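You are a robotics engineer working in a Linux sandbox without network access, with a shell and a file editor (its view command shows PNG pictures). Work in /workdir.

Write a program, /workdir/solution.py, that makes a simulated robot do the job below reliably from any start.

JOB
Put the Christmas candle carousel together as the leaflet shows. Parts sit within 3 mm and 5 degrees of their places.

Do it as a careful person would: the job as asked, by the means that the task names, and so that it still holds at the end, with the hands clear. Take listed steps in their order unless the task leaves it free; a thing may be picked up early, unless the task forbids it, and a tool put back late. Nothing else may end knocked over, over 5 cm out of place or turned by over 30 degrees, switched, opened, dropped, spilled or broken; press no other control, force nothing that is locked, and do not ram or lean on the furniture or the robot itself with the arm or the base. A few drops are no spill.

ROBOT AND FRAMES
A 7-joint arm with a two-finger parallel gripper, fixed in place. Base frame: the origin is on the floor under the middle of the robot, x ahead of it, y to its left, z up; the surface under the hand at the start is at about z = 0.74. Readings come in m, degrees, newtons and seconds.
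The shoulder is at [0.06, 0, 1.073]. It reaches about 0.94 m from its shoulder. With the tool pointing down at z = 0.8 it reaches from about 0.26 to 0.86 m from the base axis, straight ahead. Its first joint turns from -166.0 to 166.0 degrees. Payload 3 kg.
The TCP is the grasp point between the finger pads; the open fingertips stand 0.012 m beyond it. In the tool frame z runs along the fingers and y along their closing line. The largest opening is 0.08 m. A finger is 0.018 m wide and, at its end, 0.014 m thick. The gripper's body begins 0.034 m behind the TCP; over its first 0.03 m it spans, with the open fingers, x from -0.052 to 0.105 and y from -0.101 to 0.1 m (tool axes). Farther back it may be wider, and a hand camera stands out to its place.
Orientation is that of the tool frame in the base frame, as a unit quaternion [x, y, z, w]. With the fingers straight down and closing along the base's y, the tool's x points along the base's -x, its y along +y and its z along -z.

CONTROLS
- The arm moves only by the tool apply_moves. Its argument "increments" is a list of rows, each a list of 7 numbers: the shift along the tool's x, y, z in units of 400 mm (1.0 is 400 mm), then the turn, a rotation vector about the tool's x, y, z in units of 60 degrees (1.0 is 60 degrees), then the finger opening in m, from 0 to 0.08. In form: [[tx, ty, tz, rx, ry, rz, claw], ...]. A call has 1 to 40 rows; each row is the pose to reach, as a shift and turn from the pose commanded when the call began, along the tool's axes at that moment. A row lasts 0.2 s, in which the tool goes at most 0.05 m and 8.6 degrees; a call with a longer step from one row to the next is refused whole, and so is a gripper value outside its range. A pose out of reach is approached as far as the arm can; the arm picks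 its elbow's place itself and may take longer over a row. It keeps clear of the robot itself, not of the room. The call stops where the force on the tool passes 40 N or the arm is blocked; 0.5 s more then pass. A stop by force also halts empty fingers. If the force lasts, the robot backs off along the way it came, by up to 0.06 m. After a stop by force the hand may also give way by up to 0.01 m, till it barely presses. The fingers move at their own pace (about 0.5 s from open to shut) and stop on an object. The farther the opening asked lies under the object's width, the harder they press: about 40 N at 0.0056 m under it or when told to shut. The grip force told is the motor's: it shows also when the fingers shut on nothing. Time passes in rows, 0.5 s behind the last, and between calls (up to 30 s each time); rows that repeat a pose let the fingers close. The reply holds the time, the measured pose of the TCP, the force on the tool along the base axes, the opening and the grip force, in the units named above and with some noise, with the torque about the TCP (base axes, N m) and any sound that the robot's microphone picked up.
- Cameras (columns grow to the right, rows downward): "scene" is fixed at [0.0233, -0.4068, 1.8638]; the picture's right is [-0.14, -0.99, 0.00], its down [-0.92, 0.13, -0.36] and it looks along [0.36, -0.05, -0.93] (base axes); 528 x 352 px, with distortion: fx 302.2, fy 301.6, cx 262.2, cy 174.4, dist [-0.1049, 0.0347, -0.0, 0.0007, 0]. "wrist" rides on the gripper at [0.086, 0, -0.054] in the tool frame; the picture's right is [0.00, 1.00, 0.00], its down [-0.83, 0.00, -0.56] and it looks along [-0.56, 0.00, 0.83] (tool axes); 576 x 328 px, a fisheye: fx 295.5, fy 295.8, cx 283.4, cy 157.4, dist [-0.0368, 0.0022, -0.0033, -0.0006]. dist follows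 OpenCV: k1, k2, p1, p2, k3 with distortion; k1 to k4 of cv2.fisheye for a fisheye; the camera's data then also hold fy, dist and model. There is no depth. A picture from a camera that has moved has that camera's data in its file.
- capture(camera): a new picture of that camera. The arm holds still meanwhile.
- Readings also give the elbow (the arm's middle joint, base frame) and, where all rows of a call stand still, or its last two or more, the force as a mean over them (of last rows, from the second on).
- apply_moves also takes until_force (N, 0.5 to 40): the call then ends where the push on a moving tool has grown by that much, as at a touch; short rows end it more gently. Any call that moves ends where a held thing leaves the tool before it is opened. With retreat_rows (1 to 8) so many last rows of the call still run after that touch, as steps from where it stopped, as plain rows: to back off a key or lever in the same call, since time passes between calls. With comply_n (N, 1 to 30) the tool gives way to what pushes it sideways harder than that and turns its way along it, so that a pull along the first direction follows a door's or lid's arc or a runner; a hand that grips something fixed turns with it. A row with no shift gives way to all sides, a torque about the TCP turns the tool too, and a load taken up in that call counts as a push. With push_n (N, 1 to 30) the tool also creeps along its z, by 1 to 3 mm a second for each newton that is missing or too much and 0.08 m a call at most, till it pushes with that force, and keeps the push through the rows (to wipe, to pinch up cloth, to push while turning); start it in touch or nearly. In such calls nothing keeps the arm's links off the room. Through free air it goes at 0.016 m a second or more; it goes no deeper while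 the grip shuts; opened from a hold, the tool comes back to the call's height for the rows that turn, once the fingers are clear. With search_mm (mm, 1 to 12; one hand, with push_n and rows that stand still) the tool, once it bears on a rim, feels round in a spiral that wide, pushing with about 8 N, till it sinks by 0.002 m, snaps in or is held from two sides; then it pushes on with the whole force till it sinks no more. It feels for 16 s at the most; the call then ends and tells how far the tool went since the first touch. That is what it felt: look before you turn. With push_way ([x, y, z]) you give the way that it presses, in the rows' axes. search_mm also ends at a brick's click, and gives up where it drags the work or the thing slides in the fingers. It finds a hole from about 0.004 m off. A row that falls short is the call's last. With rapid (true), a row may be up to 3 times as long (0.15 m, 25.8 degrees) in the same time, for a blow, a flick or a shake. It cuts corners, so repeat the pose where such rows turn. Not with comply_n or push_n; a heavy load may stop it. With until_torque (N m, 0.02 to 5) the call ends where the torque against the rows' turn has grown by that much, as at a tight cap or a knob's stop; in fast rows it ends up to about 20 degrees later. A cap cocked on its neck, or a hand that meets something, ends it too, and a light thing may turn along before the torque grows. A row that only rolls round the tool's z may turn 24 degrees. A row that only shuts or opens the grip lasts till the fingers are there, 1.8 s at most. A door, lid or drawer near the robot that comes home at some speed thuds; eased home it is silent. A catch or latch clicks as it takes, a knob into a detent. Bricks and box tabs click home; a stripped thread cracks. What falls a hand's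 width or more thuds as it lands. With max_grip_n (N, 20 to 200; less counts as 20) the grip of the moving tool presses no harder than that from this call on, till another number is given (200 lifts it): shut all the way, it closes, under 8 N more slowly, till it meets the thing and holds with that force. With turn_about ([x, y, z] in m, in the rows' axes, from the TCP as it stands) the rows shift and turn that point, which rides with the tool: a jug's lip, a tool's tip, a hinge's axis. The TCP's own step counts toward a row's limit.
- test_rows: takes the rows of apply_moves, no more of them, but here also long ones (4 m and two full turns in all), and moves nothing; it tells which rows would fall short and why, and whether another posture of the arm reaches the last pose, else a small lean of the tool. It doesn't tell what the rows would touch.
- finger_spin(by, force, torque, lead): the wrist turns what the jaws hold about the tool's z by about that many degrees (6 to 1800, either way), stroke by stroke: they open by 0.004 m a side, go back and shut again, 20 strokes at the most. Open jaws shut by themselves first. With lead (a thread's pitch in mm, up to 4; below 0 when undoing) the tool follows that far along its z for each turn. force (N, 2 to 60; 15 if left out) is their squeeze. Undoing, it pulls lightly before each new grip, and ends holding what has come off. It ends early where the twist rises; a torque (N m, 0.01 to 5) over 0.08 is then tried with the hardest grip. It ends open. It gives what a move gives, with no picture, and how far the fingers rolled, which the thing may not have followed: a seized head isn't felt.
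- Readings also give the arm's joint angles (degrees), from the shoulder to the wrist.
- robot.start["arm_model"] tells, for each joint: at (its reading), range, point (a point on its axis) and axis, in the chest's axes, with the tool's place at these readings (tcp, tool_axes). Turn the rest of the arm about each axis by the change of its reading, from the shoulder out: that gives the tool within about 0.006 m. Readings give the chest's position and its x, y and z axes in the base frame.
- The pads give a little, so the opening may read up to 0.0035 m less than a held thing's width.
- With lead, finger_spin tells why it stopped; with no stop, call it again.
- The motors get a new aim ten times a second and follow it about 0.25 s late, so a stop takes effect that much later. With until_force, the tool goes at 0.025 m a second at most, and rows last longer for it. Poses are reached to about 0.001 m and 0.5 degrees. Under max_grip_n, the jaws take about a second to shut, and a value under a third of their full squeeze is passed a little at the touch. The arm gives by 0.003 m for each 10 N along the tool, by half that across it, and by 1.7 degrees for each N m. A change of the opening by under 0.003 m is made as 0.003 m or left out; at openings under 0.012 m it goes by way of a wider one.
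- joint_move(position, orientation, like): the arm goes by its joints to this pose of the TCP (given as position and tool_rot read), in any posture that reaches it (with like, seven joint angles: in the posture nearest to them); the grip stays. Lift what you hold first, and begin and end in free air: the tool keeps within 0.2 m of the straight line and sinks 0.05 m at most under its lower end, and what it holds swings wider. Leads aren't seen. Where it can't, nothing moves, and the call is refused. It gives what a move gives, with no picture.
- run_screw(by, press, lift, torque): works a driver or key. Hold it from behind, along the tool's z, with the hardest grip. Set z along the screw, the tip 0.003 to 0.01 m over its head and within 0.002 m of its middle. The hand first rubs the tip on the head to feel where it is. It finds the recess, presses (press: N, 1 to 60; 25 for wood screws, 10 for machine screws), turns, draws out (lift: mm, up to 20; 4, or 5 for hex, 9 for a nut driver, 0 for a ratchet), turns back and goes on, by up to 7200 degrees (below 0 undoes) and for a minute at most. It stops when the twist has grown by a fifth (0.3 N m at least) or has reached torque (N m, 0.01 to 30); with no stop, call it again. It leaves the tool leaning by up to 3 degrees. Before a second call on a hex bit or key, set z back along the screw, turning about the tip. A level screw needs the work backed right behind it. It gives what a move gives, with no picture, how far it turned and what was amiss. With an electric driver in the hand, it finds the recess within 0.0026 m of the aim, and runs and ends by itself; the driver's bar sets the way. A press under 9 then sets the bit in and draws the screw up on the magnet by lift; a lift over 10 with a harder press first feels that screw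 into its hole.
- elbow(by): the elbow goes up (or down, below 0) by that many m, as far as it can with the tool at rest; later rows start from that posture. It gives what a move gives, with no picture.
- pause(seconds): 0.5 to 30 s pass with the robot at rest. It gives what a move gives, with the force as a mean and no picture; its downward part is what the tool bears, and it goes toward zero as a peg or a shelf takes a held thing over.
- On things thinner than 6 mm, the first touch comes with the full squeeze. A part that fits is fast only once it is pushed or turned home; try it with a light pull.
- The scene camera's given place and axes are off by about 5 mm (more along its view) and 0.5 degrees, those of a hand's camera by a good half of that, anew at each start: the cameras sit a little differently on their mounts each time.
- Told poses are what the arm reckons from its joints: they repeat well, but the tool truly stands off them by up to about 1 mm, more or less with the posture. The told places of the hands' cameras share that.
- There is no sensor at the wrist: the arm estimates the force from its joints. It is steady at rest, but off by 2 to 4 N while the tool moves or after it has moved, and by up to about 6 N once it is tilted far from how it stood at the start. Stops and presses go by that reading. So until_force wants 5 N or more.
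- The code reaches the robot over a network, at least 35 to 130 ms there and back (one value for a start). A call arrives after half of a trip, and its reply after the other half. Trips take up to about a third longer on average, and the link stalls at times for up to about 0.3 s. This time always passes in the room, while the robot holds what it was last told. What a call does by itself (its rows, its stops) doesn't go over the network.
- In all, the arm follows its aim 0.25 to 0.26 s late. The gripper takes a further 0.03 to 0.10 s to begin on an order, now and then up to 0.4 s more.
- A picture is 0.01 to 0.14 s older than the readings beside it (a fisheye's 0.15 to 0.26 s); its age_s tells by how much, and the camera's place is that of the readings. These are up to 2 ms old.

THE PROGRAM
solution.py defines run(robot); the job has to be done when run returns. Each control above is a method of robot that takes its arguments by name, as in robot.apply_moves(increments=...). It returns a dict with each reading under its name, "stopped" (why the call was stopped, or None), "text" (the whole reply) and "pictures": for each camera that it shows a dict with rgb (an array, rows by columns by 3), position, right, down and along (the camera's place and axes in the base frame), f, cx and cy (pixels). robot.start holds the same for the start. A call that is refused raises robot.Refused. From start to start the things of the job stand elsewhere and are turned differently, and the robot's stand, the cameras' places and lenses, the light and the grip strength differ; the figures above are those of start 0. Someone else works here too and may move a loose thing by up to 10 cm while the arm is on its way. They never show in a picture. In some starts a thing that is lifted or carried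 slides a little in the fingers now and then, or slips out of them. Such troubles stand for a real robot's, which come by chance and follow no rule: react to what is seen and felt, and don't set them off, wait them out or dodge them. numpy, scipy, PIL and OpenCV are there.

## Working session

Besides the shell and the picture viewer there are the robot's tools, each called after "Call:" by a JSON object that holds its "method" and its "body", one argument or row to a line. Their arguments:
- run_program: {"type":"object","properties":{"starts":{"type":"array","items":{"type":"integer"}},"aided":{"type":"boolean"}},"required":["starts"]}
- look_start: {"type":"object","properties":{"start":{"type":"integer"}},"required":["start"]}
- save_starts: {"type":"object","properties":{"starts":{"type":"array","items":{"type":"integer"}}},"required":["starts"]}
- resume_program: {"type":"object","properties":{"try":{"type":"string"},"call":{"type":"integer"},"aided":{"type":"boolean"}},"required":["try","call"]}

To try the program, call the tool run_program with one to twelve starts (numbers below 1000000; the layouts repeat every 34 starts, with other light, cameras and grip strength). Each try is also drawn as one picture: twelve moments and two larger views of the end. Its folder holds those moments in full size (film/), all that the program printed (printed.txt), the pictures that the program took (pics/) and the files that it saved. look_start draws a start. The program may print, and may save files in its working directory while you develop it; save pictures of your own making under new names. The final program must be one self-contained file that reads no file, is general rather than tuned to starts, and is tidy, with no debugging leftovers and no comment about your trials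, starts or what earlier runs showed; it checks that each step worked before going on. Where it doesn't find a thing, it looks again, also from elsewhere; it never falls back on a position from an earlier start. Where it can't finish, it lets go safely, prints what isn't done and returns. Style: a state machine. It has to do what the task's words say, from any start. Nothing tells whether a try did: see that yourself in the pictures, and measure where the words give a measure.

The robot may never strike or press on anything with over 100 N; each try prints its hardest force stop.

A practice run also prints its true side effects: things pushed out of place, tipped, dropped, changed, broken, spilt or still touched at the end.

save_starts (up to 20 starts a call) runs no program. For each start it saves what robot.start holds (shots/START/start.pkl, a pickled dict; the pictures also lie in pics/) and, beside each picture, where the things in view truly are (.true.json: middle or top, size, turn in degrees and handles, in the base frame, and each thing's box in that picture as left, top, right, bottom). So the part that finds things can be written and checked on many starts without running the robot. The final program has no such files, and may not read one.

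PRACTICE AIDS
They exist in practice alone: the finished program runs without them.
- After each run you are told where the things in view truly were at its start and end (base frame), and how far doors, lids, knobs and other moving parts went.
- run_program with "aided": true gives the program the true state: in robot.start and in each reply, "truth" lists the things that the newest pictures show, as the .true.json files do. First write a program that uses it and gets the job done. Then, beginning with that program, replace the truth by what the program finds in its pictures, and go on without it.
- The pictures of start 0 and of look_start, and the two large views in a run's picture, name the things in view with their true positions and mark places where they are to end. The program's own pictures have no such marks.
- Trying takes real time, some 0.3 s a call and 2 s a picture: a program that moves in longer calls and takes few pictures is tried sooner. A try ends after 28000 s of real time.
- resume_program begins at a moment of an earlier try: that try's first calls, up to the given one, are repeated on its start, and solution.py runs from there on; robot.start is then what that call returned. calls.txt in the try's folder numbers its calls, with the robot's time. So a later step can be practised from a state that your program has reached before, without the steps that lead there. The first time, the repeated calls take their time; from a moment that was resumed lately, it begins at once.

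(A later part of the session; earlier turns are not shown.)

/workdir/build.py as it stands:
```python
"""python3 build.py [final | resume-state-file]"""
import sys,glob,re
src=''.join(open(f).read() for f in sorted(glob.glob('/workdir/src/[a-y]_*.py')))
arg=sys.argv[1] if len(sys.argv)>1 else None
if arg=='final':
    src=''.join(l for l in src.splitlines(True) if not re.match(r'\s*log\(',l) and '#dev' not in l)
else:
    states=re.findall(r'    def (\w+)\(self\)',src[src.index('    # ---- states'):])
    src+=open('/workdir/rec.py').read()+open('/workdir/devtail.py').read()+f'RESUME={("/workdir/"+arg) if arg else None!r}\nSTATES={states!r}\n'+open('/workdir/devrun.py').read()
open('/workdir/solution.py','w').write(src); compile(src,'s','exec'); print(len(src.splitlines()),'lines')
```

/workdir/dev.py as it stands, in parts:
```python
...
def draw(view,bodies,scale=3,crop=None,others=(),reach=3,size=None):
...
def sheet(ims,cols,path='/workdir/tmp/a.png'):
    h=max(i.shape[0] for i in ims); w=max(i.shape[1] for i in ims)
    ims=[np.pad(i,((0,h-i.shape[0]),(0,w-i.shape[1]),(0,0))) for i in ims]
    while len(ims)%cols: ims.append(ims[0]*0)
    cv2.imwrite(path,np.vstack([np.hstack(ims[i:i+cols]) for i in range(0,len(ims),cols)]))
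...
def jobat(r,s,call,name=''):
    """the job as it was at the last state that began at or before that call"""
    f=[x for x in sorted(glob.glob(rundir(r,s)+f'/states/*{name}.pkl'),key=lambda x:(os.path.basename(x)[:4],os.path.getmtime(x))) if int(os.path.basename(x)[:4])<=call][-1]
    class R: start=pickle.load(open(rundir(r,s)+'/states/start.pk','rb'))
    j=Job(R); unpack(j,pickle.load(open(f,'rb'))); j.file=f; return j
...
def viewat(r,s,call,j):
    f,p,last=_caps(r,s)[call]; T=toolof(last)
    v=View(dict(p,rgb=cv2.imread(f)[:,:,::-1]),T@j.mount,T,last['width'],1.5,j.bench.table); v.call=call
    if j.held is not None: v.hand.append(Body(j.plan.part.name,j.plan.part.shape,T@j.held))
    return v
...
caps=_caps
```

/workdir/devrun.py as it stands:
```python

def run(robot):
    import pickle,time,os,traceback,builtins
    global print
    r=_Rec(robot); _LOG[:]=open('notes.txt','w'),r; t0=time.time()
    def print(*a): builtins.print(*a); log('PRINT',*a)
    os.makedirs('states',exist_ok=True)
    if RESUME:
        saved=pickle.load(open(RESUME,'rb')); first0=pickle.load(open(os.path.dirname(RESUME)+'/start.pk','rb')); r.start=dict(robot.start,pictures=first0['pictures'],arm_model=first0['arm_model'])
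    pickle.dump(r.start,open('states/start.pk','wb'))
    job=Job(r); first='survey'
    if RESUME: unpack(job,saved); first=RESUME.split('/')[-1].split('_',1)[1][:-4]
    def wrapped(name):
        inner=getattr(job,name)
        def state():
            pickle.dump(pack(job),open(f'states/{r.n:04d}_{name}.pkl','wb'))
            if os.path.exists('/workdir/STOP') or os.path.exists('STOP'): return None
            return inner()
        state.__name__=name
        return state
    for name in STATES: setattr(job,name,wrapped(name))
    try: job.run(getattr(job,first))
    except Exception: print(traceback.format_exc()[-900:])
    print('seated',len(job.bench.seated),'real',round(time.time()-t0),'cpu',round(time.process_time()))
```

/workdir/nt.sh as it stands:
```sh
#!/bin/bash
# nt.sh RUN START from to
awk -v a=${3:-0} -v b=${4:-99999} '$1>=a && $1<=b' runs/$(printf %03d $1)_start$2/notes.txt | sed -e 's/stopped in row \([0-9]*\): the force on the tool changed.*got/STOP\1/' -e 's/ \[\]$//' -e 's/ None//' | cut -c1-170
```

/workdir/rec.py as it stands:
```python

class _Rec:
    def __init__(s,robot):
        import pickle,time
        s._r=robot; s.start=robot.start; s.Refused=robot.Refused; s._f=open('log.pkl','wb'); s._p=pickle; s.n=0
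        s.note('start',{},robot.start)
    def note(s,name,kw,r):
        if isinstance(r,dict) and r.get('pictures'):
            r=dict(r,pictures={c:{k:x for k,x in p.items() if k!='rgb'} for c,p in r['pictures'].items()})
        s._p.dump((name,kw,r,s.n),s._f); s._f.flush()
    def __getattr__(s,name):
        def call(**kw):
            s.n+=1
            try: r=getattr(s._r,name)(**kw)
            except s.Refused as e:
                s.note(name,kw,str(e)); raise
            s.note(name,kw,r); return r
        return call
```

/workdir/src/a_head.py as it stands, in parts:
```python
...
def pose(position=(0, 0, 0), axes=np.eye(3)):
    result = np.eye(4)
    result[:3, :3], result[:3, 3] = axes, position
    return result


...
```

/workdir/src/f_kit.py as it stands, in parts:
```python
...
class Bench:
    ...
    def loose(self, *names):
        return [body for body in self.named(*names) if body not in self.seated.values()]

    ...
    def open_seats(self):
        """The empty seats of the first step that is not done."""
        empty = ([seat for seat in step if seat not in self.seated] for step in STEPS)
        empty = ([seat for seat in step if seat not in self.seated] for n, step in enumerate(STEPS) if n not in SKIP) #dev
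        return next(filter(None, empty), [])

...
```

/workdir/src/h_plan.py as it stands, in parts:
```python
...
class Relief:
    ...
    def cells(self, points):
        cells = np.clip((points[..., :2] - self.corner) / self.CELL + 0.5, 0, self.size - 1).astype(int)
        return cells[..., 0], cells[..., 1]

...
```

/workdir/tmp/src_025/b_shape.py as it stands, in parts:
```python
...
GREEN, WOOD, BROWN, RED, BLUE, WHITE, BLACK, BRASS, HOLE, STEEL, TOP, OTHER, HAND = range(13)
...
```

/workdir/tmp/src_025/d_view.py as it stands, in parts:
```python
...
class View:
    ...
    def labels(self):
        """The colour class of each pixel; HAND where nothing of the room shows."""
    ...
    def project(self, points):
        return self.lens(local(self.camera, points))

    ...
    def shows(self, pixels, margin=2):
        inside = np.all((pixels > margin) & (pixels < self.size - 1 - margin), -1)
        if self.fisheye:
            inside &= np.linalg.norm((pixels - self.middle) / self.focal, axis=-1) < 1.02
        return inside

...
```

Call:
{"method": "run_program", "body": {
  "starts": [100,103,104,107,110,113,119,120],
  "aided": true
}}

```text
start 100: the program ran to its end; ended at 1286 s after 715 calls; force stops 0; side effects: none; picture: runs/028_start100/film.png
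truly, at the start (base frame, m): carousel base middle [0.481, 0.282, 0.777], turned -44.0 degrees; carousel turntable middle [0.574, 0.063, 0.814], turned 149.0 degrees; snowman figure middle [0.675, -0.024, 0.766], turned -90.0 degrees; carol singer figure middle [0.79, -0.07, 0.769], turned 108.0 degrees; carol singer figure middle [0.704, -0.143, 0.769], turned -20.0 degrees; carousel post middle [0.68, 0.227, 0.805], turned -52.0 degrees; small candle middle [0.637, 0.192, 0.782], turned -52.0 degrees; carousel post middle [0.711, 0.187, 0.805], turned -52.0 degrees; small candle middle [0.668, 0.153, 0.782], turned -52.0 degrees; carousel post middle [0.743, 0.148, 0.805], turned -52.0 degrees; small candle middle [0.699, 0.113, 0.782], turned -52.0 degrees; carousel post middle [0.774, 0.109, 0.805], turned -52.0 degrees; small candle middle [0.73, 0.074, 0.782], turned -52.0 degrees; carousel cross middle [0.159, 0.406, 0.745], turned -121.0 degrees; fan hub middle [0.399, 0.127, 0.751], turned -57.0 degrees; fan vane middle [0.27, 0.436, 0.747], turned -52.0 degrees
truly, at the end (base frame, m): carousel base middle [0.481, 0.282, 0.777], turned -44.0 degrees; carousel turntable middle [0.481, 0.282, 0.836], turned 1.0 degrees; snowman figure middle [0.482, 0.252, 0.794], turned -148.0 degrees; carol singer figure middle [0.507, 0.297, 0.797], turned -130.0 degrees; carol singer figure middle [0.455, 0.296, 0.797], turned -162.0 degrees; carousel post middle [0.419, 0.28, 0.817], turned 80.0 degrees; small candle middle [0.421, 0.339, 0.794], turned 84.0 degrees; carousel post middle [0.483, 0.22, 0.817], turned -93.0 degrees; small candle middle [0.424, 0.222, 0.794], turned -180.0 degrees; carousel post middle [0.48, 0.344, 0.817], turned 21.0 degrees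; small candle middle [0.538, 0.342, 0.794], turned 12.0 degrees; carousel post middle [0.543, 0.283, 0.817], turned -60.0 degrees; carousel cross middle [0.481, 0.281, 0.868], turned 137.0 degrees; fan hub middle [0.481, 0.282, 0.908], turned -75.0 degrees; fan vane middle [0.544, 0.265, 0.919], turned -15.0 degrees; fan vane middle [0.464, 0.345, 0.919], turned 105.0 degrees
carry: dropped
recover: the candle has left the fingers
carry: dropped
recover: the candle has left the fingers
carry: dropped
recover: the vane has left the fingers
seated 20 real 1430 cpu 155

start 103: the program ran to its end; ended at 1232 s after 750 calls; force stops 0; side effects: none; picture: runs/028_start103/film.png
truly, at the start (base frame, m): carousel base middle [0.351, 0.281, 0.777], turned -46.0 degrees; carousel turntable middle [0.725, 0.03, 0.814], turned -8.0 degrees; snowman figure middle [0.763, 0.206, 0.766], turned -141.0 degrees; carol singer figure middle [0.536, 0.111, 0.769], turned 160.0 degrees; carol singer figure middle [0.483, 0.131, 0.769], turned 127.0 degrees; carousel post middle [0.605, 0.291, 0.805], turned -50.0 degrees; small candle middle [0.562, 0.254, 0.782], turned -50.0 degrees; carousel post middle [0.637, 0.253, 0.805], turned -50.0 degrees; small candle middle [0.594, 0.216, 0.782], turned -50.0 degrees; carousel post middle [0.669, 0.214, 0.805], turned -50.0 degrees; small candle middle [0.626, 0.178, 0.782], turned -50.0 degrees; carousel post middle [0.702, 0.176, 0.805], turned -50.0 degrees; small candle middle [0.659, 0.14, 0.782], turned -50.0 degrees; carousel cross middle [0.062, 0.609, 0.745], turned -149.0 degrees; fan hub middle [0.242, 0.5, 0.751], turned -40.0 degrees; fan vane middle [0.097, 0.47, 0.747], turned -159.0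 degrees
truly, at the end (base frame, m): carousel base middle [0.372, 0.302, 0.777], turned -46.0 degrees; carousel turntable middle [0.373, 0.302, 0.836], turned -103.0 degrees; snowman figure middle [0.393, 0.324, 0.794], turned -42.0 degrees; carol singer figure middle [0.381, 0.274, 0.797], turned 46.0 degrees; carousel post middle [0.372, 0.24, 0.817], turned -136.0 degrees; small candle middle [0.313, 0.244, 0.794], turned -32.0 degrees; small candle middle [0.314, 0.362, 0.794], turned 84.0 degrees; carousel post middle [0.31, 0.303, 0.817], turned 164.0 degrees; small candle middle [0.431, 0.243, 0.794], turned -87.0 degrees; carousel post middle [0.373, 0.364, 0.817], turned 32.0 degrees; small candle middle [0.432, 0.36, 0.794], turned 8.0 degrees; carousel cross middle [0.373, 0.302, 0.868], turned 134.0 degrees; fan hub middle [0.373, 0.302, 0.908], turned -74.0 degrees; fan vane middle [0.309, 0.318, 0.919], turned 166.0 degrees; fan vane middle [0.327, 0.255, 0.919], turned -134.0 degrees; fan vane middle [0.354, 0.365, 0.919], turned 106.0 degrees
carry: dropped
recover: the post has left the fingers
seated 20 real 1426 cpu 160

start 104: the program ran to its end; ended at 1438 s after 869 calls; force stops 1, the hardest at 40 N; side effects: none; picture: runs/028_start104/film.png
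truly, at the start (base frame, m): carousel base middle [0.38, 0.381, 0.777], turned -47.0 degrees; carousel turntable middle [0.674, 0.265, 0.814], turned 132.0 degrees; snowman figure middle [0.314, 0.239, 0.766], turned -88.0 degrees; carol singer figure middle [0.489, 0.046, 0.769], turned -159.0 degrees; carol singer figure middle [0.645, 0.119, 0.769], turned 148.0 degrees; carousel post middle [0.496, 0.28, 0.805], turned -35.0 degrees; small candle middle [0.464, 0.235, 0.782], turned -35.0 degrees; carousel post middle [0.537, 0.251, 0.805], turned -35.0 degrees; small candle middle [0.504, 0.206, 0.782], turned -35.0 degrees; carousel post middle [0.578, 0.223, 0.805], turned -35.0 degrees; small candle middle [0.545, 0.177, 0.782], turned -35.0 degrees; carousel post middle [0.618, 0.194, 0.805], turned -35.0 degrees; small candle middle [0.586, 0.148, 0.782], turned -35.0 degrees; carousel cross middle [0.162, 0.452, 0.745], turned 148.0 degrees; fan hub middle [0.383, 0.621, 0.751], turned -97.0 degrees; fan vane middle [0.118, 0.713, 0.758], turned 156.0 degrees
truly, at the end (base frame, m): carousel base middle [0.381, 0.381, 0.777], turned -47.0 degrees; carousel turntable middle [0.38, 0.381, 0.836], turned 27.0 degrees; snowman figure middle [0.397, 0.406, 0.794], turned -9.0 degrees; carol singer figure middle [0.35, 0.382, 0.797], turned 57.0 degrees; carol singer figure middle [0.394, 0.354, 0.797], turned 88.0 degrees; carousel post middle [0.378, 0.319, 0.817], turned -61.0 degrees; small candle middle [0.319, 0.324, 0.794], turned -162.0 degrees; carousel post middle [0.318, 0.383, 0.817], turned 111.0 degrees; small candle middle [0.324, 0.442, 0.794], turned 74.0 degrees; carousel post middle [0.382, 0.443, 0.817], turned 34.0 degrees; carousel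 cross middle [0.38, 0.382, 0.868], turned 43.0 degrees; fan hub middle [0.381, 0.381, 0.908], turned -126.0 degrees; fan vane middle [0.445, 0.375, 0.919], turned -6.0 degrees; fan vane middle [0.354, 0.44, 0.919], turned 114.0 degrees; fan vane middle [0.407, 0.322, 0.919], turned -66.0 degrees; fan vane middle [0.419, 0.434, 0.919], turned 54.0 degrees
carry: dropped
recover: the vane has left the fingers
align: dropped
recover: the post has left the fingers
align: dropped
recover: the post has left the fingers
carry: dropped
recover: the cross has left the fingers
carry: dropped
recover: the vane has left the fingers
carry: dropped
recover: the vane has left the fingers
seated 20 real 1643 cpu 200

start 107: the program ran to its end; ended at 1270 s after 764 calls; force stops 0; side effects: none; picture: runs/028_start107/film.png
truly, at the start (base frame, m): carousel base middle [0.446, 0.31, 0.777], turned -43.0 degrees; carousel turntable middle [0.529, 0.027, 0.814], turned 70.0 degrees; snowman figure middle [0.601, -0.066, 0.766], turned 117.0 degrees; carol singer figure middle [0.821, 0.09, 0.769], turned -168.0 degrees; carol singer figure middle [0.668, 0.018, 0.769], turned 162.0 degrees; carousel post middle [0.664, 0.261, 0.805], turned -41.0 degrees; small candle middle [0.627, 0.219, 0.782], turned -41.0 degrees; carousel post middle [0.701, 0.228, 0.805], turned -41.0 degrees; small candle middle [0.664, 0.186, 0.782], turned -41.0 degrees; carousel post middle [0.739, 0.196, 0.805], turned -41.0 degrees; small candle middle [0.702, 0.153, 0.782], turned -41.0 degrees; carousel post middle [0.777, 0.163, 0.805], turned -41.0 degrees; small candle middle [0.74, 0.12, 0.782], turned -41.0 degrees; carousel cross middle [0.161, 0.471, 0.745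], turned 141.0 degrees; fan hub middle [0.538, 0.442, 0.751], turned -83.0 degrees; fan vane middle [0.1, 0.6, 0.749], turned 70.0 degrees
truly, at the end (base frame, m): carousel base middle [0.446, 0.31, 0.777], turned -43.0 degrees; carousel turntable middle [0.445, 0.31, 0.836], turned -84.0 degrees; snowman figure middle [0.416, 0.308, 0.794], turned -14.0 degrees; carol singer figure middle [0.458, 0.338, 0.797], turned -100.0 degrees; carousel post middle [0.383, 0.308, 0.817], turned 152.0 degrees; small candle middle [0.385, 0.368, 0.794], turned 53.0 degrees; carousel post middle [0.448, 0.248, 0.817], turned -98.0 degrees; small candle middle [0.389, 0.249, 0.794], turned 2.0 degrees; carousel post middle [0.507, 0.313, 0.817], turned -56.0 degrees; carousel post middle [0.443, 0.372, 0.817], turned 17.0 degrees; carousel cross middle [0.446, 0.311, 0.868], turned 47.0 degrees; fan hub middle [0.445, 0.31, 0.908], turned -69.0 degrees; fan vane middle [0.404, 0.26, 0.919], turned -129.0 degrees; fan vane middle [0.487, 0.361, 0.919], turned 51.0 degrees; fan vane middle [0.51, 0.3, 0.919], turned -9.0 degrees; fan vane middle [0.381, 0.321, 0.919], turned 171.0 degrees
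carry: dropped
recover: the singer has left the fingers
carry: dropped
recover: the post has left the fingers
carry: dropped
recover: the cross has left the fingers
choose: there is no way to handle the post
align: dropped
recover: the candle has left the fingers
set_down: dropped
recover: the vane has left the fingers
seated 20 real 1450 cpu 178

start 110: the program ran to its end; ended at 1461 s after 884 calls; force stops 0; side effects: none; picture: runs/028_start110/film.png
truly, at the start (base frame, m): carousel base middle [0.49, -0.019, 0.777], turned -97.0 degrees; carousel turntable middle [0.407, -0.24, 0.814], turned 89.0 degrees; snowman figure middle [0.571, -0.401, 0.766], turned 154.0 degrees; carol singer figure middle [0.398, -0.346, 0.769], turned 43.0 degrees; carol singer figure middle [0.425, -0.48, 0.769], turned 11.0 degrees; carousel post middle [0.638, -0.188, 0.805], turned -97.0 degrees; small candle middle [0.583, -0.181, 0.782], turned -97.0 degrees; carousel post middle [0.632, -0.238, 0.805], turned -97.0 degrees; small candle middle [0.576, -0.231, 0.782], turned -97.0 degrees; carousel post middle [0.626, -0.288, 0.805], turned -97.0 degrees; small candle middle [0.57, -0.281, 0.782], turned -97.0 degrees; carousel post middle [0.619, -0.337, 0.805], turned -97.0 degrees; small candle middle [0.564, -0.33, 0.782], turned -97.0 degrees; carousel cross middle [0.357, 0.355, 0.745], turned -92.0 degrees; fan hub middle [0.321, -0.1, 0.751], turned 47.0 degrees; fan vane middle [0.603, 0.485, 0.747], turned -162.0 degrees
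truly, at the end (base frame, m): carousel base middle [0.49, -0.019, 0.777], turned -97.0 degrees; carousel turntable middle [0.49, -0.018, 0.836], turned -6.0 degrees; carol singer figure middle [0.517, -0.006, 0.797], turned 93.0 degrees; carol singer figure middle [0.466, -0.001, 0.797], turned -142.0 degrees; carousel post middle [0.441, -0.057, 0.817], turned -91.0 degrees; small candle middle [0.407, -0.008, 0.794], turned -83.0 degrees; carousel post middle [0.452, 0.031, 0.817], turned 54.0 degrees; small candle middle [0.501, 0.063, 0.794], turned 43.0 degrees; carousel post middle [0.529, -0.068, 0.817], turned -55.0 degrees; small candle middle [0.48, -0.101, 0.794], turned -139.0 degrees; carousel post middle [0.539, 0.019, 0.817], turned -17.0 degrees; small candle middle [0.573, -0.028, 0.794], turned -32.0 degrees; carousel cross middle [0.491, -0.018, 0.868], turned -97.0 degrees; fan hub middle [0.49, -0.018, 0.909], turned 126.0 degrees; fan vane middle [0.426, -0.024, 0.921], turned -174.0 degrees; fan vane middle [0.453, 0.035, 0.919], turned 126.0 degrees
approach: the turntable is not where it was
carry: dropped
recover: the candle has left the fingers
carry: dropped
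recover: the candle has left the fingers
align: dropped
recover: the hub has left the fingers
carry: dropped
recover: the vane has left the fingers
approach: the vane is not where it was
choose: not in sight: vane
choose: there is no way to handle the vane
choose: not in sight: vane
choose: there is no way to handle the vane
approach: the vane is not where it was
choose: not in sight: vane
choose: there is no way to handle the vane
choose: there is no way to handle the vane
Not done: 1 x vane on the hub
seated 19 real 1627 cpu 255

start 113: the program ran to its end; ended at 1847 s after 1090 calls; force stops 0; side effects: none; picture: runs/028_start113/film.png
truly, at the start (base frame, m): carousel base middle [0.487, 0.339, 0.777], turned -44.0 degrees; carousel turntable middle [0.553, 0.07, 0.814], turned -152.0 degrees; snowman figure middle [0.324, 0.262, 0.766], turned 119.0 degrees; carol singer figure middle [0.478, 0.151, 0.769], turned -89.0 degrees; carol singer figure middle [0.639, 0.134, 0.769], turned -102.0 degrees; carousel post middle [0.735, 0.289, 0.805], turned -54.0 degrees; small candle middle [0.69, 0.256, 0.782], turned -54.0 degrees; carousel post middle [0.765, 0.249, 0.805], turned -54.0 degrees; small candle middle [0.719, 0.216, 0.782], turned -54.0 degrees; carousel post middle [0.794, 0.209, 0.805], turned -54.0 degrees; small candle middle [0.749, 0.176, 0.782], turned -54.0 degrees; carousel post middle [0.824, 0.168, 0.805], turned -54.0 degrees; small candle middle [0.779, 0.135, 0.782], turned -54.0 degrees; carousel cross middle [0.15, 0.5, 0.745], turned -35.0 degrees; fan hub middle [0.298, 0.408, 0.751], turned -130.0 degrees; fan vane middle [0.142, 0.78, 0.747], turned -125.0 degrees
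truly, at the end (base frame, m): carousel base middle [0.487, 0.339, 0.777], turned -44.0 degrees; carousel turntable middle [0.487, 0.339, 0.836], turned 152.0 degrees; snowman figure middle [0.458, 0.338, 0.794], turned -33.0 degrees; carousel post middle [0.425, 0.337, 0.817], turned 126.0 degrees; small candle middle [0.428, 0.396, 0.794], turned 61.0 degrees; carousel post middle [0.55, 0.34, 0.817], turned -68.0 degrees; small candle middle [0.547, 0.281, 0.794], turned -82.0 degrees; carousel post middle [0.489, 0.277, 0.817], turned -89.0 degrees; small candle middle [0.43, 0.279, 0.794], turned -179.0 degrees; carousel post middle [0.486, 0.401, 0.817], turned 26.0 degrees; small candle middle [0.544, 0.399, 0.794], turned 16.0 degrees; carousel cross middle [0.487, 0.339, 0.868], turned -134.0 degrees; fan hub middle [0.487, 0.339, 0.909], turned 167.0 degrees; fan vane middle [0.442, 0.292, 0.921], turned -133.0 degrees; fan vane middle [0.551, 0.324, 0.921], turned -14.0 degrees; fan vane middle [0.594, 0.536, 0.754], turned -159.0 degrees
carry: dropped
recover: the vane has left the fingers
carry: dropped
recover: the post has left the fingers
pick: the fingers missed the cross
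align: dropped
carry: dropped
recover: the candle has left the fingers
carry: dropped
recover: the vane has left the fingers
align: dropped
recover: the vane has left the fingers
carry: dropped
recover: the vane has left the fingers
carry: dropped
recover: the vane has left the fingers
choose: there is no way to handle the vane
choose: there is no way to handle the vane
choose: there is no way to handle the vane
choose: there is no way to handle the vane
choose: there is no way to handle the vane
choose: there is no way to handle the vane
choose: there is no way to handle the vane
choose: there is no way to handle the vane
choose: there is no way to handle the vane
Not done: 1 x vane on the hub
seated 19 real 2013 cpu 292

start 119: the program ran to its end; ended at 1742 s after 970 calls; force stops 0; side effects: none; picture: runs/028_start119/film.png
truly, at the start (base frame, m): carousel base middle [0.482, 0.36, 0.777], turned -46.0 degrees; carousel turntable middle [0.526, 0.119, 0.814], turned 155.0 degrees; snowman figure middle [0.628, 0.147, 0.766], turned -136.0 degrees; carol singer figure middle [0.4, 0.206, 0.769], turned 172.0 degrees; carol singer figure middle [0.689, 0.032, 0.769], turned 83.0 degrees; carousel post middle [0.699, 0.318, 0.805], turned -64.0 degrees; small candle middle [0.649, 0.293, 0.782], turned -64.0 degrees; carousel post middle [0.721, 0.273, 0.805], turned -64.0 degrees; small candle middle [0.671, 0.248, 0.782], turned -64.0 degrees; carousel post middle [0.743, 0.229, 0.805], turned -64.0 degrees; small candle middle [0.693, 0.204, 0.782], turned -64.0 degrees; carousel post middle [0.766, 0.184, 0.805], turned -64.0 degrees; small candle middle [0.715, 0.159, 0.782], turned -64.0 degrees; carousel cross middle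 [0.13, 0.572, 0.745], turned 154.0 degrees; fan hub middle [0.305, 0.263, 0.751], turned 27.0 degrees; fan vane middle [0.215, 0.834, 0.747], turned -122.0 degrees
truly, at the end (base frame, m): carousel base middle [0.482, 0.36, 0.777], turned -46.0 degrees; carousel turntable middle [0.422, 0.406, 0.843], turned 35.0 degrees; snowman figure middle [0.463, 0.415, 0.814], turned 31.0 degrees; carol singer figure middle [0.422, 0.386, 0.798], turned 6.0 degrees; carol singer figure middle [0.451, 0.37, 0.837], turned 18.0 degrees; carousel post middle [0.415, 0.361, 0.818], turned 116.0 degrees; small candle middle [0.421, 0.42, 0.795], turned 57.0 degrees; carousel post middle [0.482, 0.298, 0.817], turned -95.0 degrees; small candle middle [0.423, 0.301, 0.794], turned 0.0 degrees; carousel post middle [0.482, 0.426, 0.818], turned 23.0 degrees; small candle middle [0.54, 0.3, 0.794], turned -81.0 degrees; carousel post middle [0.499, 0.348, 0.767], turned 127.0 degrees; small candle middle [0.542, 0.418, 0.794], turned -4.0 degrees; carousel cross middle [0.428, 0.402, 0.836], turned 49.0 degrees; fan hub middle [0.511, 0.342, 0.782], turned -14.0 degrees; fan vane middle [0.172, 0.503, 0.747], turned 28.0 degrees
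set_down: dropped
recover: the vane has left the fingers
carry: dropped
recover: the candle has left the fingers
align: dropped
align: dropped
align: dropped
recover: the vane has left the fingers
carry: dropped
recover: the vane has left the fingers
choose: there is no way to handle the vane
choose: there is no way to handle the vane
choose: there is no way to handle the vane
carry: dropped
recover: the vane has left the fingers
align: the hub is not where it was
choose: not in sight: cross, candle
recover: it found no way there; nothing moved
choose: not in sight: hub, cross, post, candle, singer, snowman
Not done: 1 x turntable on the base
Not done: 3 x singer or snowman on the turntable
Not done: 2 x post on the base
Not done: 1 x cross on the base
Not done: 1 x candle on the base
Not done: 1 x hub on the turntable
Not done: 6 x vane on the hub
seated 5 real 2038 cpu 401

start 120: the program ran to its end; ended at 678 s after 379 calls; force stops 0; side effects: none; picture: runs/028_start120/film.png
truly, at the start (base frame, m): carousel base middle [0.506, 0.28, 0.777], turned -49.0 degrees; carousel turntable middle [0.591, 0.01, 0.814], turned 147.0 degrees; snowman figure middle [0.854, 0.013, 0.766], turned -35.0 degrees; carol singer figure middle [0.644, -0.078, 0.769], turned 157.0 degrees; carol singer figure middle [0.786, 0.227, 0.769], turned 68.0 degrees; carousel post middle [0.679, 0.18, 0.805], turned -38.0 degrees; small candle middle [0.644, 0.137, 0.782], turned -38.0 degrees; carousel post middle [0.718, 0.149, 0.805], turned -38.0 degrees; small candle middle [0.683, 0.106, 0.782], turned -38.0 degrees; carousel post middle [0.757, 0.118, 0.805], turned -38.0 degrees; small candle middle [0.723, 0.075, 0.782], turned -38.0 degrees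; carousel post middle [0.797, 0.087, 0.805], turned -38.0 degrees; small candle middle [0.762, 0.043, 0.782], turned -38.0 degrees; carousel cross middle [0.113, 0.465, 0.745], turned -85.0 degrees; fan hub middle [0.193, 0.329, 0.751], turned -157.0 degrees; fan vane middle [0.348, 0.648, 0.747], turned 141.0 degrees
truly, at the end (base frame, m): carousel base middle [0.506, 0.28, 0.777], turned -49.0 degrees; carousel turntable middle [0.506, 0.28, 0.836], turned 3.0 degrees; snowman figure middle [0.48, 0.293, 0.794], turned -145.0 degrees; carol singer figure middle [0.508, 0.25, 0.797], turned 69.0 degrees; carol singer figure middle [0.543, 0.344, 0.768], turned 22.0 degrees; carousel post middle [0.679, 0.18, 0.805], turned -38.0 degrees; small candle middle [0.644, 0.137, 0.782], turned -38.0 degrees; carousel post middle [0.718, 0.149, 0.805], turned -38.0 degrees; small candle middle [0.683, 0.106, 0.782], turned -38.0 degrees; carousel post middle [0.757, 0.118, 0.805], turned -38.0 degrees; small candle middle [0.723, 0.075, 0.782], turned -38.0 degrees; carousel post middle [0.797, 0.087, 0.805], turned -38.0 degrees; small candle middle [0.762, 0.043, 0.782], turned -38.0 degrees; carousel cross middle [0.113, 0.465, 0.745], turned -85.0 degrees; fan hub middle [0.193, 0.329, 0.751], turned -157.0 degrees; fan vane middle [0.348, 0.648, 0.747], turned 141.0 degrees
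approach: the turntable is not where it was
carry: the held thing left the tool; the commanded pose is now the measured one
recover: the singer has left the fingers
choose: there is no way to handle the singer
choose: there is no way to handle the singer
choose: there is no way to handle the singer
choose: there is no way to handle the singer
choose: there is no way to handle the singer
choose: there is no way to handle the singer
choose: there is no way to handle the singer
Not done: 1 x singer or snowman on the turntable
Not done: 4 x post on the base
Not done: 1 x cross on the base
Not done: 4 x candle on the base
Not done: 1 x hub on the turntable
Not done: 6 x vane on the hub
seated 3 real 813 cpu 178
```

```bash
cd /workdir && python3 build.py >/dev/null; rm -rf tmp/src_028; cp -r src tmp/src_028; for s in 110 113 119 120; do echo == $s; grep -E "DROP|PRINT|PLAN|WAYOUT" runs/028_start$s/notes.txt | grep -v "Not done" | tail -$([ $s = 119 ] && echo 17 || echo 16) | sed 's/\[[-0-9 ]*\] \[[-0-9 ]*\]$//' | cut -c1-130 | uniq -f1; done
```

```text
== 110
581 PLAN vane [0.744 0.252 0.748] 3.28 seat [22.00 0.00 13.80] lean -9.99 roll 19.32 
610 PLAN vane [0.373 0.214 0.747] 4.21 seat [22.00 0.00 13.80] lean -0.00 roll 25.24 
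639 PLAN vane [0.605 0.485 0.746] 5.61 TABLE [14.09 -5.16 17.68] lean -24.97 roll 0.00 
668 PLAN vane [0.355 0.411 0.748] 1.56 seat [22.00 0.00 13.80] lean 9.99 roll 14.43 
697 PLAN vane [0.627 -0.134 0.762] 2.00 seat [22.00 0.00 13.80] lean -0.00 roll 7.00 
702 PRINT approach: the vane is not where it was
737 PRINT choose: not in sight: vane
745 PRINT choose: there is no way to handle the vane
778 PRINT choose: not in sight: vane
786 PRINT choose: there is no way to handle the vane
794 PLAN vane [0.587 0.661 0.764] 2.16 seat [22.00 0.00 13.80] lean -9.99 roll 7.00 
800 PRINT approach: the vane is not where it was
835 PRINT choose: not in sight: vane
843 PRINT choose: there is no way to handle the vane
884 PRINT seated 19 real 1627 cpu 255
== 113
858 PLAN vane [0.593 0.068 0.749] 2.02 seat [22.00 0.00 13.80] lean -0.00 roll 19.32 
886 PLAN vane [0.223 0.446 0.750] 6.44 TABLE [22.00 -7.00 6.80] lean -0.00 roll 0.00 
901 DROP vane [0.210 0.413 0.861] r 0.29
903 PRINT carry: dropped
904 PRINT recover: the vane has left the fingers
914 PLAN vane [0.230 0.414 0.747] 2.16 seat [22.00 0.00 13.80] lean -0.00 roll 19.32 
942 PRINT choose: there is no way to handle the vane
1090 PRINT seated 19 real 2013 cpu 292
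== 119
685 PRINT recover: the vane has left the fingers
694 PLAN vane [0.213 0.487 0.753] 6.34 TABLE [22.00 -7.00 6.80] lean -0.00 roll 0.00 
723 PLAN vane [0.181 0.502 0.749] 2.21 seat [22.00 0.00 13.80] lean -0.00 roll 19.32 
751 PRINT choose: there is no way to handle the vane
802 PLAN vane [0.216 0.832 0.749] 9.99 seat [22.00 0.00 15.80] lean -9.99 roll 30.20 
818 DROP vane [0.507 0.392 1.036] r 0.04
820 PRINT carry: dropped
821 PRINT recover: the vane has left the fingers
829 PLAN vane [0.521 0.415 0.921] 2.31 seat [22.00 0.00 13.80] lean -0.00 roll 14.43 
848 PRINT align: the hub is not where it was
883 PLAN vane [0.316 0.456 1.102] 0.28 TABLE [22.03 0.41 14.23] lean -0.58 roll 0.00 None [84 32 -1 111 -5 65 54]
898 PRINT choose: not in sight: cross, candle
904 PRINT recover: it found no way there; nothing moved
937 PRINT choose: not in sight: hub, cross, post, candle, singer, snowman
970 PRINT seated 5 real 2038 cpu 401
== 120
87 PLAN turntable [0.591 0.012 0.815] 0.05 seat [0.00 0.00 122.00] lean -0.00 roll 0.00 
93 PRINT approach: the turntable is not where it was
103 PLAN turntable [0.571 -0.059 0.814] 0.05 seat [0.00 0.00 122.00] lean -0.00 roll 0.00 
130 PLAN singer [0.644 -0.077 0.770] 1.91 seat [0.00 0.00 46.00] lean 39.95 roll 0.00 
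159 PLAN snowman [0.854 0.015 0.766] 3.03 seat [0.00 0.00 41.00] lean 39.95 roll 0.00 
204 PLAN singer [0.785 0.228 0.769] 3.65 seat [0.00 0.00 46.00] lean 39.95 roll 0.00 
224 PRINT carry: the held thing left the tool; the commanded pose is now the measured one
225 PRINT recover: the singer has left the fingers
246 PRINT choose: there is no way to handle the singer
379 PRINT seated 3 real 813 cpu 178
```

```bash
cd /workdir && cat > zoom.py <<'E'
"""zoom(run,start,point,call_from,call_to,n): crops round a point in the nearest views"""
from dev import *
def zoom(r,s,p,a,b,n=2,half=0.13,size=400):
    j=jobat(r,s,b); j.held=None; V=[viewat(r,s,c,j) for c in caps(r,s) if a<=c<=b]; p=np.array(p)
    V=sorted([v for v in V if v.shows(v.project(p),25) and v.labels[v.cells(v.project(p))]!=HAND],key=lambda v:np.linalg.norm(v.eye-p))[:n]; out=[]
    for v in V:
        c=v.project(p); h=half*296/np.linalg.norm(v.eye-p); im=draw(v,[],size/(2*h),(*(c-h),*(c+h)))
        cv2.putText(im,f'{s}:{v.call}',(4,18),0,0.6,(0,255,255),2); out.append(im)
    return out
E
python3 - <<'E'
from zoom import *
ims=[]
for s,c in ((110,745),(110,786),(113,942),(119,751),(119,829),(120,246)):
    j=jobat(28,s,c,'choose'); n=j.bench.open_seats()[0].names
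    for b in j.bench.loose(*n): print(s,c,b.name,b.centre,Rotation.from_matrix(b.pose[:3,:3]).as_euler('xyz',True).round())
ims+=zoom(28,110,(0.627,-0.134,0.762),700,702,1,0.1)+zoom(28,110,(0.627,-0.134,0.762),703,745,1)
ims+=zoom(28,113,(0.594,0.536,0.754),942,990)+zoom(28,119,(0.521,0.415,0.921),829,838,2,0.09)+zoom(28,120,(0.543,0.344,0.768),225,290,2,0.1)
sheet(ims,4)
E
grep "DROP" runs/028_start110/notes.txt | tail -1; ./nt.sh 28 119 829 848 | cut -c1-150
```

```text
110 745 vane [ 0.6025 -0.0471  0.7571] [-118.  -29.  127.]
110 786 vane [ 0.6649 -0.1857  0.7526] [-57. -35. 147.]
113 942 vane [0.5951 0.5338 0.7544] [ 173.    0. -160.]
119 751 vane [0.2156 0.8331 0.749 ] [ -35.    7. -121.]
119 751 vane [0.2163 0.8293 0.75  ] [ -36.    7. -122.]
119 751 vane [0.5662 0.551  0.7528] [173.  -1. 158.]
119 829 vane [0.5653 0.5504 0.7539] [173.  -0. 158.]
119 829 vane [0.5214 0.4154 0.9212] [ 3. 13. 56.]
119 829 vane [0.5539 0.4438 0.7511] [172. -11. 125.]
120 246 singer [0.5419 0.3438 0.7678] [178.  84. -73.]
544 DROP vane [0.476 -0.052 0.996] r 0.04
829 locate base [0.44 0.58 -1.35] [0.09 -0.00 0.05] 0.80
829 locate base [0.01 -0.01 0.04] [-0.00 0.00 -0.01] 0.81
829 locate turntable [-0.29 -0.09 -0.09] [-0.02 0.03 -0.15] 0.88
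829 locate turntable [-0.00 0.00 0.01] [0.00 0.00 0.15] 0.88
829 locate hub [0.44 0.65 1.32] [-0.620 0.905 1.140] 0.72
829 locate hub [0.01 -0.01 -0.01] [0.01 -0.00 -0.12] 0.72
829 confirm hub [-0.70 -0.59 -0.18] [-1.77 2.05 0.17] 0.76 0.76 False
829 confirm vane [0.56 0.09 -1.08] [1.26 3.65 -0.86] 0.75 0.77 False
829 confirm vane [-0.04 0.10 0.48] [1.96 1.24 -1.53] 0.80 0.81 False
829 confirm vane [0.61 0.11 1.74] [2.37 2.63 1.46] 0.76 0.77 False
829 locate vane [0.00 -0.00 -1.09] [2.44 0.34 0.00] 0.00
829 GONE vane [0.216 0.833 0.748]
829 missing {'vane': 2}
829 INSEAT vane [0.521 0.415 0.921]
829 PLAN vane [0.521 0.415 0.921] 2.31 seat [22.00 0.00 13.80] lean -0.00 roll 14.43 [35 26 2 91 10 84 -21] [43 3 0 127 0 52 -133]
834 locate vane [0.18 0.39 -0.68] [0.56 -0.00 -0.23] 0.72
838 locate vane [-0.21 -1.61 2.32] [-0.75 0.34 0.45] 0.69
840 grasp 11.70 [0.17 0.39 0.21] [-0.08 0.14 -0.10] [1.68 -1.61 3.15]
843 hold [0.21 -0.34 -0.49] [3.36 -1.94 0.28] [0.38 0.68 0.68 0.71 0.00] foot [-0.27 -1.07 0.23] 11.50
845 HEARD ['heard: thud']
848 locate hub [0.90 4.47 -0.05] [-0.01 -0.01 -29.35] 0.07
848 locate hub [0.73 4.47 0.10] [-0.01 -0.00 -29.79] 0.07
848 locate hub [-1.23 -0.61 0.43] [0.01 0.02 -1.17] 0.07
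848 locate hub [-1.20 -0.45 0.57] [0.00 -0.01 -0.47] 0.07
848 PRINT align: the hub is not where it was
```

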